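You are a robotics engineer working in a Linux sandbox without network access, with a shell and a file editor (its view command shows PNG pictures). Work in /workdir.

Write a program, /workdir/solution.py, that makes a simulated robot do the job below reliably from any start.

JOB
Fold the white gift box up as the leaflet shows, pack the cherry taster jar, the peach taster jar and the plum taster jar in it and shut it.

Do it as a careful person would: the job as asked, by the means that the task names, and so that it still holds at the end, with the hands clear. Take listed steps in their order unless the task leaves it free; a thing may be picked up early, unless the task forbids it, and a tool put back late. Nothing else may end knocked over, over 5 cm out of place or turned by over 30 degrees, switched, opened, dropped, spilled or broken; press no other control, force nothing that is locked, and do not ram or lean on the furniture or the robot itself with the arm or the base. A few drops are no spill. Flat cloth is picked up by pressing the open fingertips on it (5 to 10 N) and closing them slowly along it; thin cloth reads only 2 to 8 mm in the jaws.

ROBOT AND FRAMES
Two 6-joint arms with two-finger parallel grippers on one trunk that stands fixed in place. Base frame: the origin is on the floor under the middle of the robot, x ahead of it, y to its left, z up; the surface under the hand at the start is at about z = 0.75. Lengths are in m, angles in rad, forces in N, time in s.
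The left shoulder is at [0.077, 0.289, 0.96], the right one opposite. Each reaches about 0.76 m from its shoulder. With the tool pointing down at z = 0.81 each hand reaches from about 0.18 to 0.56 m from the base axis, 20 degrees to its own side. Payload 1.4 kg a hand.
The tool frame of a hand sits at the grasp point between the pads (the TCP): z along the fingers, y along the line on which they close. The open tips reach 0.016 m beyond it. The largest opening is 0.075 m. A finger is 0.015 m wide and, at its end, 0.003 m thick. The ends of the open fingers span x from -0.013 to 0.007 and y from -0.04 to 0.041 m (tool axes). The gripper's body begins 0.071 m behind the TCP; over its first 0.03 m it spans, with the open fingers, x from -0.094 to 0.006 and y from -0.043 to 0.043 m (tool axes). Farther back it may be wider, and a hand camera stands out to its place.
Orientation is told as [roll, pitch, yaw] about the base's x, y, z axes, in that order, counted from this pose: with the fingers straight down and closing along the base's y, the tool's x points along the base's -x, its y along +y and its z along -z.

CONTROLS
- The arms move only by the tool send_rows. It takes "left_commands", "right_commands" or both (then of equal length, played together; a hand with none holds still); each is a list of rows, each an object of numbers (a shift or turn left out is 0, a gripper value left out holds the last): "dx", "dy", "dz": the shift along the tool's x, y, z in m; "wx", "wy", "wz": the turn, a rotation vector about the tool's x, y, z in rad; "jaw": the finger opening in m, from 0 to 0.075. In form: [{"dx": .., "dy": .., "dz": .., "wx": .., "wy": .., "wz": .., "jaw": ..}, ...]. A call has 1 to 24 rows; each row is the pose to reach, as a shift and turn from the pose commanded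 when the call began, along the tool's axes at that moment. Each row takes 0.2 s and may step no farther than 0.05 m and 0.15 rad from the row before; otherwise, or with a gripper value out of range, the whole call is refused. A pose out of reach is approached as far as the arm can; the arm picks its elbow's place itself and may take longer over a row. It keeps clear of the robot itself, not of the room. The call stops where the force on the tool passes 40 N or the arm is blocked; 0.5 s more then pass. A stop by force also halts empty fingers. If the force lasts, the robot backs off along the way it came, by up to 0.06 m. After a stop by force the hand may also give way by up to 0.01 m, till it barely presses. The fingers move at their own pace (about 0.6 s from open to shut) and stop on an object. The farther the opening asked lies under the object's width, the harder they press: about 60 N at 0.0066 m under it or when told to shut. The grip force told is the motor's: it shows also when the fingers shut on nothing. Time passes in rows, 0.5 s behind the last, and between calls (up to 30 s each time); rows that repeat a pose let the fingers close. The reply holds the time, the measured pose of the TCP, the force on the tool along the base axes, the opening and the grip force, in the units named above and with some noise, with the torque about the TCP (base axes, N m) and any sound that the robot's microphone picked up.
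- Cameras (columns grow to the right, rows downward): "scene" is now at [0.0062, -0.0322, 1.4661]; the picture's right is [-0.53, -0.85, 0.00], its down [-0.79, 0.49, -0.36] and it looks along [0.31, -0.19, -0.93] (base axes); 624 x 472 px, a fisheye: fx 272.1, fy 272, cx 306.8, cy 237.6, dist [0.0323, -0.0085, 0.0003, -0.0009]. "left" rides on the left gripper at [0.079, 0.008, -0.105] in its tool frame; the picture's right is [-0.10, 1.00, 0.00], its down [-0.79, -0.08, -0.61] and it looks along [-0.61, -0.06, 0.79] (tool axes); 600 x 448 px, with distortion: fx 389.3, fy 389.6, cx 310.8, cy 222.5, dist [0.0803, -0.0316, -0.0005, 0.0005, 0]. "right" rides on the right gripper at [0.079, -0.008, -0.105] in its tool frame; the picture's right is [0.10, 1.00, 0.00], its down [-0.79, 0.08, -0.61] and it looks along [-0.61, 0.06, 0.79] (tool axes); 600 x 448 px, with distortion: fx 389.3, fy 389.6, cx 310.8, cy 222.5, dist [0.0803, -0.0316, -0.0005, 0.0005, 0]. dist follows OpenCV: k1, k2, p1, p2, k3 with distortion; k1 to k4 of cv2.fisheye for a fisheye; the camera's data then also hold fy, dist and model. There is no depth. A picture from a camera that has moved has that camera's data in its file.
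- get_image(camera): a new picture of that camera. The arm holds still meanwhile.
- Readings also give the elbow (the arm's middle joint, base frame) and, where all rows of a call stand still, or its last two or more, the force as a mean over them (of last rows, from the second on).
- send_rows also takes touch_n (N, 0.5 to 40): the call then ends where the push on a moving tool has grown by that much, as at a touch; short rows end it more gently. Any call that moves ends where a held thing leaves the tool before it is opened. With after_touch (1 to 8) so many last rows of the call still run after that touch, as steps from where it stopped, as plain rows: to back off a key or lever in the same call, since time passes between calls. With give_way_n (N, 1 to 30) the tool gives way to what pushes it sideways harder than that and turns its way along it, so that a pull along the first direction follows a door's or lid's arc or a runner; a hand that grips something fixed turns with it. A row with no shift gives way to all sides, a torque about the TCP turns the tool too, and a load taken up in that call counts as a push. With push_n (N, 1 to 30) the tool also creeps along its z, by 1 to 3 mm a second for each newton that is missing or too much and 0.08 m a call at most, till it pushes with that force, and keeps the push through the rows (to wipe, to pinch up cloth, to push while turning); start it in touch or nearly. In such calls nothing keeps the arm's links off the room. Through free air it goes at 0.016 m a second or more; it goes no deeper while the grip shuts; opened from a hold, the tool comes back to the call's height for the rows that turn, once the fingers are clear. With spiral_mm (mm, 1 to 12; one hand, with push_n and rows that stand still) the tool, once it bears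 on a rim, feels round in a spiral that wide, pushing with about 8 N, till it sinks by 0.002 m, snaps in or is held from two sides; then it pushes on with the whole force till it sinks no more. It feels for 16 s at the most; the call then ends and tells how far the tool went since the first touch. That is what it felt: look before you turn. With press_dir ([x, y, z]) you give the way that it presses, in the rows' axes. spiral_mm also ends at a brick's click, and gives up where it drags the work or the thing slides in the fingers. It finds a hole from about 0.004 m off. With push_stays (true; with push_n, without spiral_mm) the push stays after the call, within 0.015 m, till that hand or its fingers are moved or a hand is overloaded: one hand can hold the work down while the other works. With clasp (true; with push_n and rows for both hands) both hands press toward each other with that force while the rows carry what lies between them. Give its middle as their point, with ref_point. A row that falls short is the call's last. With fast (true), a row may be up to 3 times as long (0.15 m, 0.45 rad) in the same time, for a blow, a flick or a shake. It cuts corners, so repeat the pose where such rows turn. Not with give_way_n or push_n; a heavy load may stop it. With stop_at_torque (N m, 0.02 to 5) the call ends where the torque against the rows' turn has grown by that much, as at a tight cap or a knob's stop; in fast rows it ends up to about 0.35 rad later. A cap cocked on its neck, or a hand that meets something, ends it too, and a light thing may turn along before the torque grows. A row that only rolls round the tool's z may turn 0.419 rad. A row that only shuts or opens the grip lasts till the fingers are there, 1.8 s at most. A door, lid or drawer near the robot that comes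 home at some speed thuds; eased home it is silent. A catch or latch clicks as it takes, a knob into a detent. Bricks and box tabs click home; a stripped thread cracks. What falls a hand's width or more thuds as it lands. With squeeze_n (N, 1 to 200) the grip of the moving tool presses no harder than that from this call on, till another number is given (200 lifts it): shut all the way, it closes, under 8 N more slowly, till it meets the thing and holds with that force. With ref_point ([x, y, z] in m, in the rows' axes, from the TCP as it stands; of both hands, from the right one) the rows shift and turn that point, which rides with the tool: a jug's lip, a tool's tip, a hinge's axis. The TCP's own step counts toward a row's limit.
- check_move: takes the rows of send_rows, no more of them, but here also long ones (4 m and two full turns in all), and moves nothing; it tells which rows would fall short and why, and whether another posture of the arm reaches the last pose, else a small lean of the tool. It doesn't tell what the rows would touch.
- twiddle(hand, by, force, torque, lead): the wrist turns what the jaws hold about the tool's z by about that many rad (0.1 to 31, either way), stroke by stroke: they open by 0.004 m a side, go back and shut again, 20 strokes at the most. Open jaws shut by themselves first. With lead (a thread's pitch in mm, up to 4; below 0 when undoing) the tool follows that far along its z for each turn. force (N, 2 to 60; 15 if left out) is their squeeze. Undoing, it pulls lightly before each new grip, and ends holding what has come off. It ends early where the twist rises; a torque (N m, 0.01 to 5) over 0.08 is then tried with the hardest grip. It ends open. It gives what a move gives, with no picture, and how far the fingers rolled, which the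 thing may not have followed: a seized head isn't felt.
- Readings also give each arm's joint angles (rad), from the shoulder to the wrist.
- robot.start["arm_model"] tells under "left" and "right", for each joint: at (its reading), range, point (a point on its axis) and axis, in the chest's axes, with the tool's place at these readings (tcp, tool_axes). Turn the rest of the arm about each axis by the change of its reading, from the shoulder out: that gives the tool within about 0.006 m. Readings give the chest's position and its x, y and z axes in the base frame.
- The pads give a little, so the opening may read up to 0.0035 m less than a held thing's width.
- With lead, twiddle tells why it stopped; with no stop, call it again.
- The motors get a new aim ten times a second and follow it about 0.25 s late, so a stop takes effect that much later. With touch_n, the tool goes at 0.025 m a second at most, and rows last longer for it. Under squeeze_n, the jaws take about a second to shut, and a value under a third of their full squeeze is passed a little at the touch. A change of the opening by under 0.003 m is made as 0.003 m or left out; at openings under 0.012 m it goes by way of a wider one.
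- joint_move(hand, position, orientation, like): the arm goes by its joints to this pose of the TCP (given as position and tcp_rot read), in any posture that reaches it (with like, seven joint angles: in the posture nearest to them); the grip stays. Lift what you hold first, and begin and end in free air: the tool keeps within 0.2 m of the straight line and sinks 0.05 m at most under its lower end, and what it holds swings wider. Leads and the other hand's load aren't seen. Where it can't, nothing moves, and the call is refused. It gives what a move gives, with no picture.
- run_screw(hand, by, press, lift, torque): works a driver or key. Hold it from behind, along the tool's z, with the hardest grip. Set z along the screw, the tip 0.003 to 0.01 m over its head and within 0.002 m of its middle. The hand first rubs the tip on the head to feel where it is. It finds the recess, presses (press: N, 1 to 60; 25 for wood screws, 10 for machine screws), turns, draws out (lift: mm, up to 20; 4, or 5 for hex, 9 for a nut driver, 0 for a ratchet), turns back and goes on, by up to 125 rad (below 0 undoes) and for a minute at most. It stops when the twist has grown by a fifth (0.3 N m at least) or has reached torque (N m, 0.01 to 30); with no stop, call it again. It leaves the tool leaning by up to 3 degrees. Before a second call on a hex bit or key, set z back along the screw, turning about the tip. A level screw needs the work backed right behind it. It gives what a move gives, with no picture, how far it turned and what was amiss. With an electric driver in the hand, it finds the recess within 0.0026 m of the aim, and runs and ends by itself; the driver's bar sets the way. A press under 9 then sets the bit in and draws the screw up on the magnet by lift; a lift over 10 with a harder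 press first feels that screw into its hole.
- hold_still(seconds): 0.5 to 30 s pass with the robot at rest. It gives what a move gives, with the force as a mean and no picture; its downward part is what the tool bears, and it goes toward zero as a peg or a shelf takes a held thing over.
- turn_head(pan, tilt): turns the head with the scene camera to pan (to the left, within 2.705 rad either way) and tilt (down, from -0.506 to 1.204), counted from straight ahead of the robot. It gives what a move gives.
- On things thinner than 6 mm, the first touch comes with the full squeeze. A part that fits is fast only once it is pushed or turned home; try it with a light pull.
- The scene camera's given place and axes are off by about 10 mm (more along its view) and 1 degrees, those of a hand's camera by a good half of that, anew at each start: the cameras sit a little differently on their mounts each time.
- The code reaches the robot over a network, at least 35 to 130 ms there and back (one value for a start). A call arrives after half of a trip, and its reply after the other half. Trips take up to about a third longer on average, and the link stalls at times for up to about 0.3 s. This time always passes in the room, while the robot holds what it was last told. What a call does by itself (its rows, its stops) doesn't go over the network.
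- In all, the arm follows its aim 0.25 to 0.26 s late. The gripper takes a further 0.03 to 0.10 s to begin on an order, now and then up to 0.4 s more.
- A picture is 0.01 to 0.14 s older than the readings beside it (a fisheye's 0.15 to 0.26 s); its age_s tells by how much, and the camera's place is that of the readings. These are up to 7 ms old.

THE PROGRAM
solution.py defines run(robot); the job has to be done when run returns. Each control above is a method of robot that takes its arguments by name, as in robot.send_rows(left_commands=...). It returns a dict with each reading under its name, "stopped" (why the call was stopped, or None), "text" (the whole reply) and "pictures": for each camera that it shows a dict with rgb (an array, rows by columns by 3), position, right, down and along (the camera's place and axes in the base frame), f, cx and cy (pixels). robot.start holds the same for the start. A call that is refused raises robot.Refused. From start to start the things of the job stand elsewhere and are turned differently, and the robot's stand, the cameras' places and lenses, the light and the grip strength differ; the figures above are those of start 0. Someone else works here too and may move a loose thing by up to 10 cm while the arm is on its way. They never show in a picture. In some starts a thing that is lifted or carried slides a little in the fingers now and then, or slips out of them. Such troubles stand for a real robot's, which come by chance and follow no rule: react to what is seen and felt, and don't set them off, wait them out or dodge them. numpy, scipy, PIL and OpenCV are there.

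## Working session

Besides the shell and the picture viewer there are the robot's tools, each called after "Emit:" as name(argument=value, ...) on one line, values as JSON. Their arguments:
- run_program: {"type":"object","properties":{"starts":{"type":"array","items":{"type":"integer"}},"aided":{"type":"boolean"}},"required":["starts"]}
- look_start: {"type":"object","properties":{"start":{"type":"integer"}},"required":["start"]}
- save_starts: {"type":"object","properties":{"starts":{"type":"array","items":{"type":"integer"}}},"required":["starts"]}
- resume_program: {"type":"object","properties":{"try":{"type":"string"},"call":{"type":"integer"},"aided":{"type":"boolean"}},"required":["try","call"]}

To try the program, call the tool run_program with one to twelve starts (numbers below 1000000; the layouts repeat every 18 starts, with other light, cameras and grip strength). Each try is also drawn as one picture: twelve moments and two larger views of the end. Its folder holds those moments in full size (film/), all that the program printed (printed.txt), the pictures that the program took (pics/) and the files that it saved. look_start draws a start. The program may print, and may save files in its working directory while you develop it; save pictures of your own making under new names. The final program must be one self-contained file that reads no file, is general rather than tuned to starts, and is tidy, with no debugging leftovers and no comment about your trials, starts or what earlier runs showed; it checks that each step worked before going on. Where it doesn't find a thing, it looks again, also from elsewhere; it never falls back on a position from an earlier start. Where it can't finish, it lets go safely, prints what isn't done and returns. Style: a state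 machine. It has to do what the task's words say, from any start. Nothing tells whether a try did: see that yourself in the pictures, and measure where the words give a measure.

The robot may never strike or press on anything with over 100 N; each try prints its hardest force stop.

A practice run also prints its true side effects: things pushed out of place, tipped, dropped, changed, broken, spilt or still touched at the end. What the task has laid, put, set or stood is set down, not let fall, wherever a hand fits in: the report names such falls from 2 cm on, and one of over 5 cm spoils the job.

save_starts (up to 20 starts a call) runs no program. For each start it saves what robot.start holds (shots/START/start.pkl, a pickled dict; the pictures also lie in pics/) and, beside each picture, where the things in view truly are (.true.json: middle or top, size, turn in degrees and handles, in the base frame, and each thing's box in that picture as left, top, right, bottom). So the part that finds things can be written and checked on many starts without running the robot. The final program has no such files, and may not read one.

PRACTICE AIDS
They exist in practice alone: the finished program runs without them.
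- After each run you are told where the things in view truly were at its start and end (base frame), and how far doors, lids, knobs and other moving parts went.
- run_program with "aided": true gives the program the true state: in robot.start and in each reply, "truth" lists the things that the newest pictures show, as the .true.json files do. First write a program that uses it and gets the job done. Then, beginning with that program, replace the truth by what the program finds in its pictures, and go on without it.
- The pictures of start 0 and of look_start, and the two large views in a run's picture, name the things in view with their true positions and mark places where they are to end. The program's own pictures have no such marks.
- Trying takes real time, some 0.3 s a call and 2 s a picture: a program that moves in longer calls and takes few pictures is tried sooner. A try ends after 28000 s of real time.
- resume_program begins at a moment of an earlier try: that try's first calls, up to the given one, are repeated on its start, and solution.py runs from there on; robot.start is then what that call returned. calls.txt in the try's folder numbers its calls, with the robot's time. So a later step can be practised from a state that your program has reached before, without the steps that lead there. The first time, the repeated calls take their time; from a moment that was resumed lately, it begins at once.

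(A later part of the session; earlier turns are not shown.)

Emit:
resume_program(try="038_start2", call=201, aided=true)

```text
start 2: the program ran to its end; ended at 695 s after 27 calls; force stops 0; side effects: none; picture: runs/040_start2/film.png
truly, at the start (base frame, m): white gift box middle [0.389, 0.171, 0.751], turned -64.0 degrees; cherry taster jar middle [0.385, -0.25, 0.773], turned -68.0 degrees; white gift box inside top [0.393, 0.173, 0.753], turned -64.0 degrees; peach taster jar middle [0.459, -0.22, 0.773], turned -68.0 degrees; plum taster jar middle [0.533, -0.189, 0.773], turned -68.0 degrees; white gift box front wall middle [0.315, 0.136, 0.751], turned to 0.0 degrees (shut 90.0, open 0.0); white gift box right front ear middle [0.365, 0.035, 0.751], turned to -0.0 degrees (shut 90.0, open 0.0); white gift box left front ear middle [0.267, 0.238, 0.751], turned to -0.0 degrees (shut 90.0, open 0.0); white gift box right outer wall middle [0.443, 0.06, 0.751], turned to -0.0 degrees (shut 90.0, open 0.0); white gift box left outer wall middle [0.335, 0.283, 0.751], turned to -0.0 degrees (shut 90.0, open 0.0); white gift box back wall middle [0.463, 0.207, 0.751], turned to -0.0 degrees (shut 90.0, open 0.0); white gift box right wall top middle [0.458, 0.029, 0.751], turned to -0.0 degrees (shut 90.0, open 0.0); white gift box left wall top middle [0.32, 0.313, 0.751], turned to -0.0 degrees (shut 90.0, open 0.0); white gift box right back ear middle [0.51, 0.105, 0.751], turned to 0.0 degrees (shut 90.0, open 0.0); white gift box right inner wall middle [0.472, 0.0, 0.751], turned to -0.0 degrees (shut 90.0, open 0.0); white gift box left back ear middle [0.412, 0.308, 0.751], turned to 0.0 degrees (shut 90.0, open 0.0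)
truly, at the end (base frame, m): white gift box middle [0.436, 0.051, 0.751], turned -5.0 degrees; cherry taster jar middle [0.385, -0.25, 0.773], turned -68.0 degrees; white gift box inside top [0.437, 0.055, 0.753], turned -5.0 degrees; peach taster jar middle [0.459, -0.22, 0.773], turned -68.0 degrees; plum taster jar middle [0.533, -0.189, 0.773], turned -68.0 degrees; white gift box lid middle [0.444, 0.126, 0.859], turned to 13.9 degrees (shut 90.0, open 0.0); white gift box tuck flap middle [0.444, 0.133, 0.935], turned to -0.2 degrees (shut 90.0, open 0.0); white gift box left lid wing middle [0.34, 0.136, 0.859], turned to 0.1 degrees (shut 90.0, open 0.0); white gift box back wall middle [0.442, 0.112, 0.78], turned to 70.9 degrees (shut 90.0, open 0.0); white gift box right lid wing middle [0.547, 0.116, 0.859], turned to 0.1 degrees (shut 90.0, open 0.0); white gift box left back ear middle [0.33, 0.123, 0.779], turned to -1.3 degrees (shut 90.0, open 0.0); white gift box right back ear middle [0.554, 0.101, 0.779], turned to -1.3 degrees (shut 90.0, open 0.0); white gift box left outer wall middle [0.313, 0.062, 0.752], turned to 0.4 degrees (shut 90.0, open 0.0); white gift box front wall middle [0.431, -0.005, 0.781], turned to 81.6 degrees (shut 90.0, open 0.0); taster jar tray middle [0.459, -0.22, 0.755], turned -68.0 degrees; white gift box right outer wall middle [0.56, 0.039, 0.752], turned to 0.0 degrees (shut 90.0, open 0.0)
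truly, parts that move: white gift box front wall turns from 90 (shut) to 0 (open) degrees: 0 at the start, 0 to 148.1 on the way, 81.6 at the end; white gift box right front ear turns from 90 (shut) to 0 (open) degrees: -0 at the start, -31.5 to 1.7 on the way, 1.7 at the end; white gift box left front ear turns from 90 (shut) to 0 (open) degrees: -0 at the start, -31.5 to 0.4 on the way, -6.1 at the end; white gift box right outer wall turns from 90 (shut) to 0 (open) degrees: -0 at the start, -0 to 0.1 on the way, 0 at the end; white gift box left outer wall turns from 90 (shut) to 0 (open) degrees: -0 at the start, -0 to 0.4 on the way, 0.4 at the end; white gift box back wall turns from 90 (shut) to 0 (open) degrees: -0 at the start, -0 to 70.9 on the way, 70.9 at the end; white gift box right wall top turns from 90 (shut) to 0 (open) degrees: -0 at the start, -0 to -0 on the way, -0 at the end; white gift box left wall top turns from 90 (shut) to 0 (open) degrees: -0 at the start, -0 to 0.2 on the way, 0.2 at the end
  l cost 3.3 room 1.22: reach 0.0 own [0.2 0.3] strain 2.6 seat 0.0
  x -25 -1.40 -0.24 -0.14 -0.17 -119 -81 0.08 0.63 2.77 -123 -82 0.65 -0.06 2.99 0.44 0.05 -0.07
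604 key 1 l -24,0,12 F 0,0,-1 g0 | F=82 B=71 L=14 lfe=-13 rfe=-13 (436 50 y-6 t0) 
606 key 2 l -22,2,-2 F 2,-1,-17 g0 | F=82 B=71 L=14 lfe=-13 rfe=-13 (436 50 y-6 t0) 
614 key 7 r -53,-53,46 F 1,-1,-3 g0 | F=117 B=71 L=14 lfe=-3 rfe=-13 (436 50 y-6 t0) 
616 key 8 r -52,-54,46 F 1,-2,-3 g0 | F=117 B=71 L=14 lfe=-3 rfe=-13 (436 50 y-6 t0) 
617 key 10 r -103,-40,92 F -1,0,0 g0 | F=82 B=71 L=14 lfe=-6 (436 50 y-6 t0) 
619 key 4 l -20,4,40 F 0,0,1 g0 | F=82 B=71 L=14 lfe=-6 (436 50 y-6 t0) 
look 214: F=81 B=71 L=14 rfe=-12 lfe=-6 lbe=-2 box(0.427 0.047 0.751 y-6 t0) share 0.93 off [-0.1 -0.   0.5 -1.  -0.2  0.5]
  r cost 34.9 room -0.57: reach 9.8 own [0.5 0.3] strain 2.0 seat 0.0; 0.2 lee 5.0 lag 80; 1.0 obst 0.4 b44; 1.2 box(h1) -0.1 b52; 1.3 box(h1) 0.6 b21; 1.7 box(h1) 0.6 b57; 1.8 box(h1) 0.6 b57
  x -33 -4.04 -0.27 0.39 1.43 -122 77 0.40 -0.33 -2.58 -126 79 0.55 0.07 -1.77 0.43 0.05 -0.11
  l cost 19.1 room 1.08: reach 0.5 own [0.2 0.2] strain 17.9 seat 0.0
  x -66 32 0.15 0.24 -2.76 121 -86 0.28 0.40 0.27 129 -88 0.10 0.22 0.98 0.43 0.05 -0.11
669 key 1 l -67,30,12 F 1,0,-2 g0 | F=82 B=71 L=14 lfe=-6 (436 50 y-6 t0) 
671 key 2 l -75,29,-1 F 2,-1,-17 g0 | F=82 B=71 L=14 lfe=-6 (436 50 y-6 t0) 
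679 key 7 r 50,-65,34 F 0,0,0 g0 | F=95 B=71 L=14 lfe=-6 (436 50 y-6 t0) 
681 key 8 r 45,-70,33 F 0,0,0 g0 | F=91 B=71 L=14 lfe=-6 (436 50 y-6 t0) 
683 key 10 r 44,-60,110 F 0,0,1 g0 | F=82 B=71 L=14 lfe=-6 (436 51 y-5 t0) 
685 key 4 l -73,26,41 F 0,0,1 g0 | F=82 B=71 L=14 lfe=-6 (436 51 y-5 t0) 
look 228: F=81 B=71 L=14 rfe=1 rbe=-2 lfe=-6 lbe=-2 box(0.427 0.049 0.750 y-6 t0) share 0.83 off [ 0.1  0.1 -0.3 -1.5  0.8  0.4]
```

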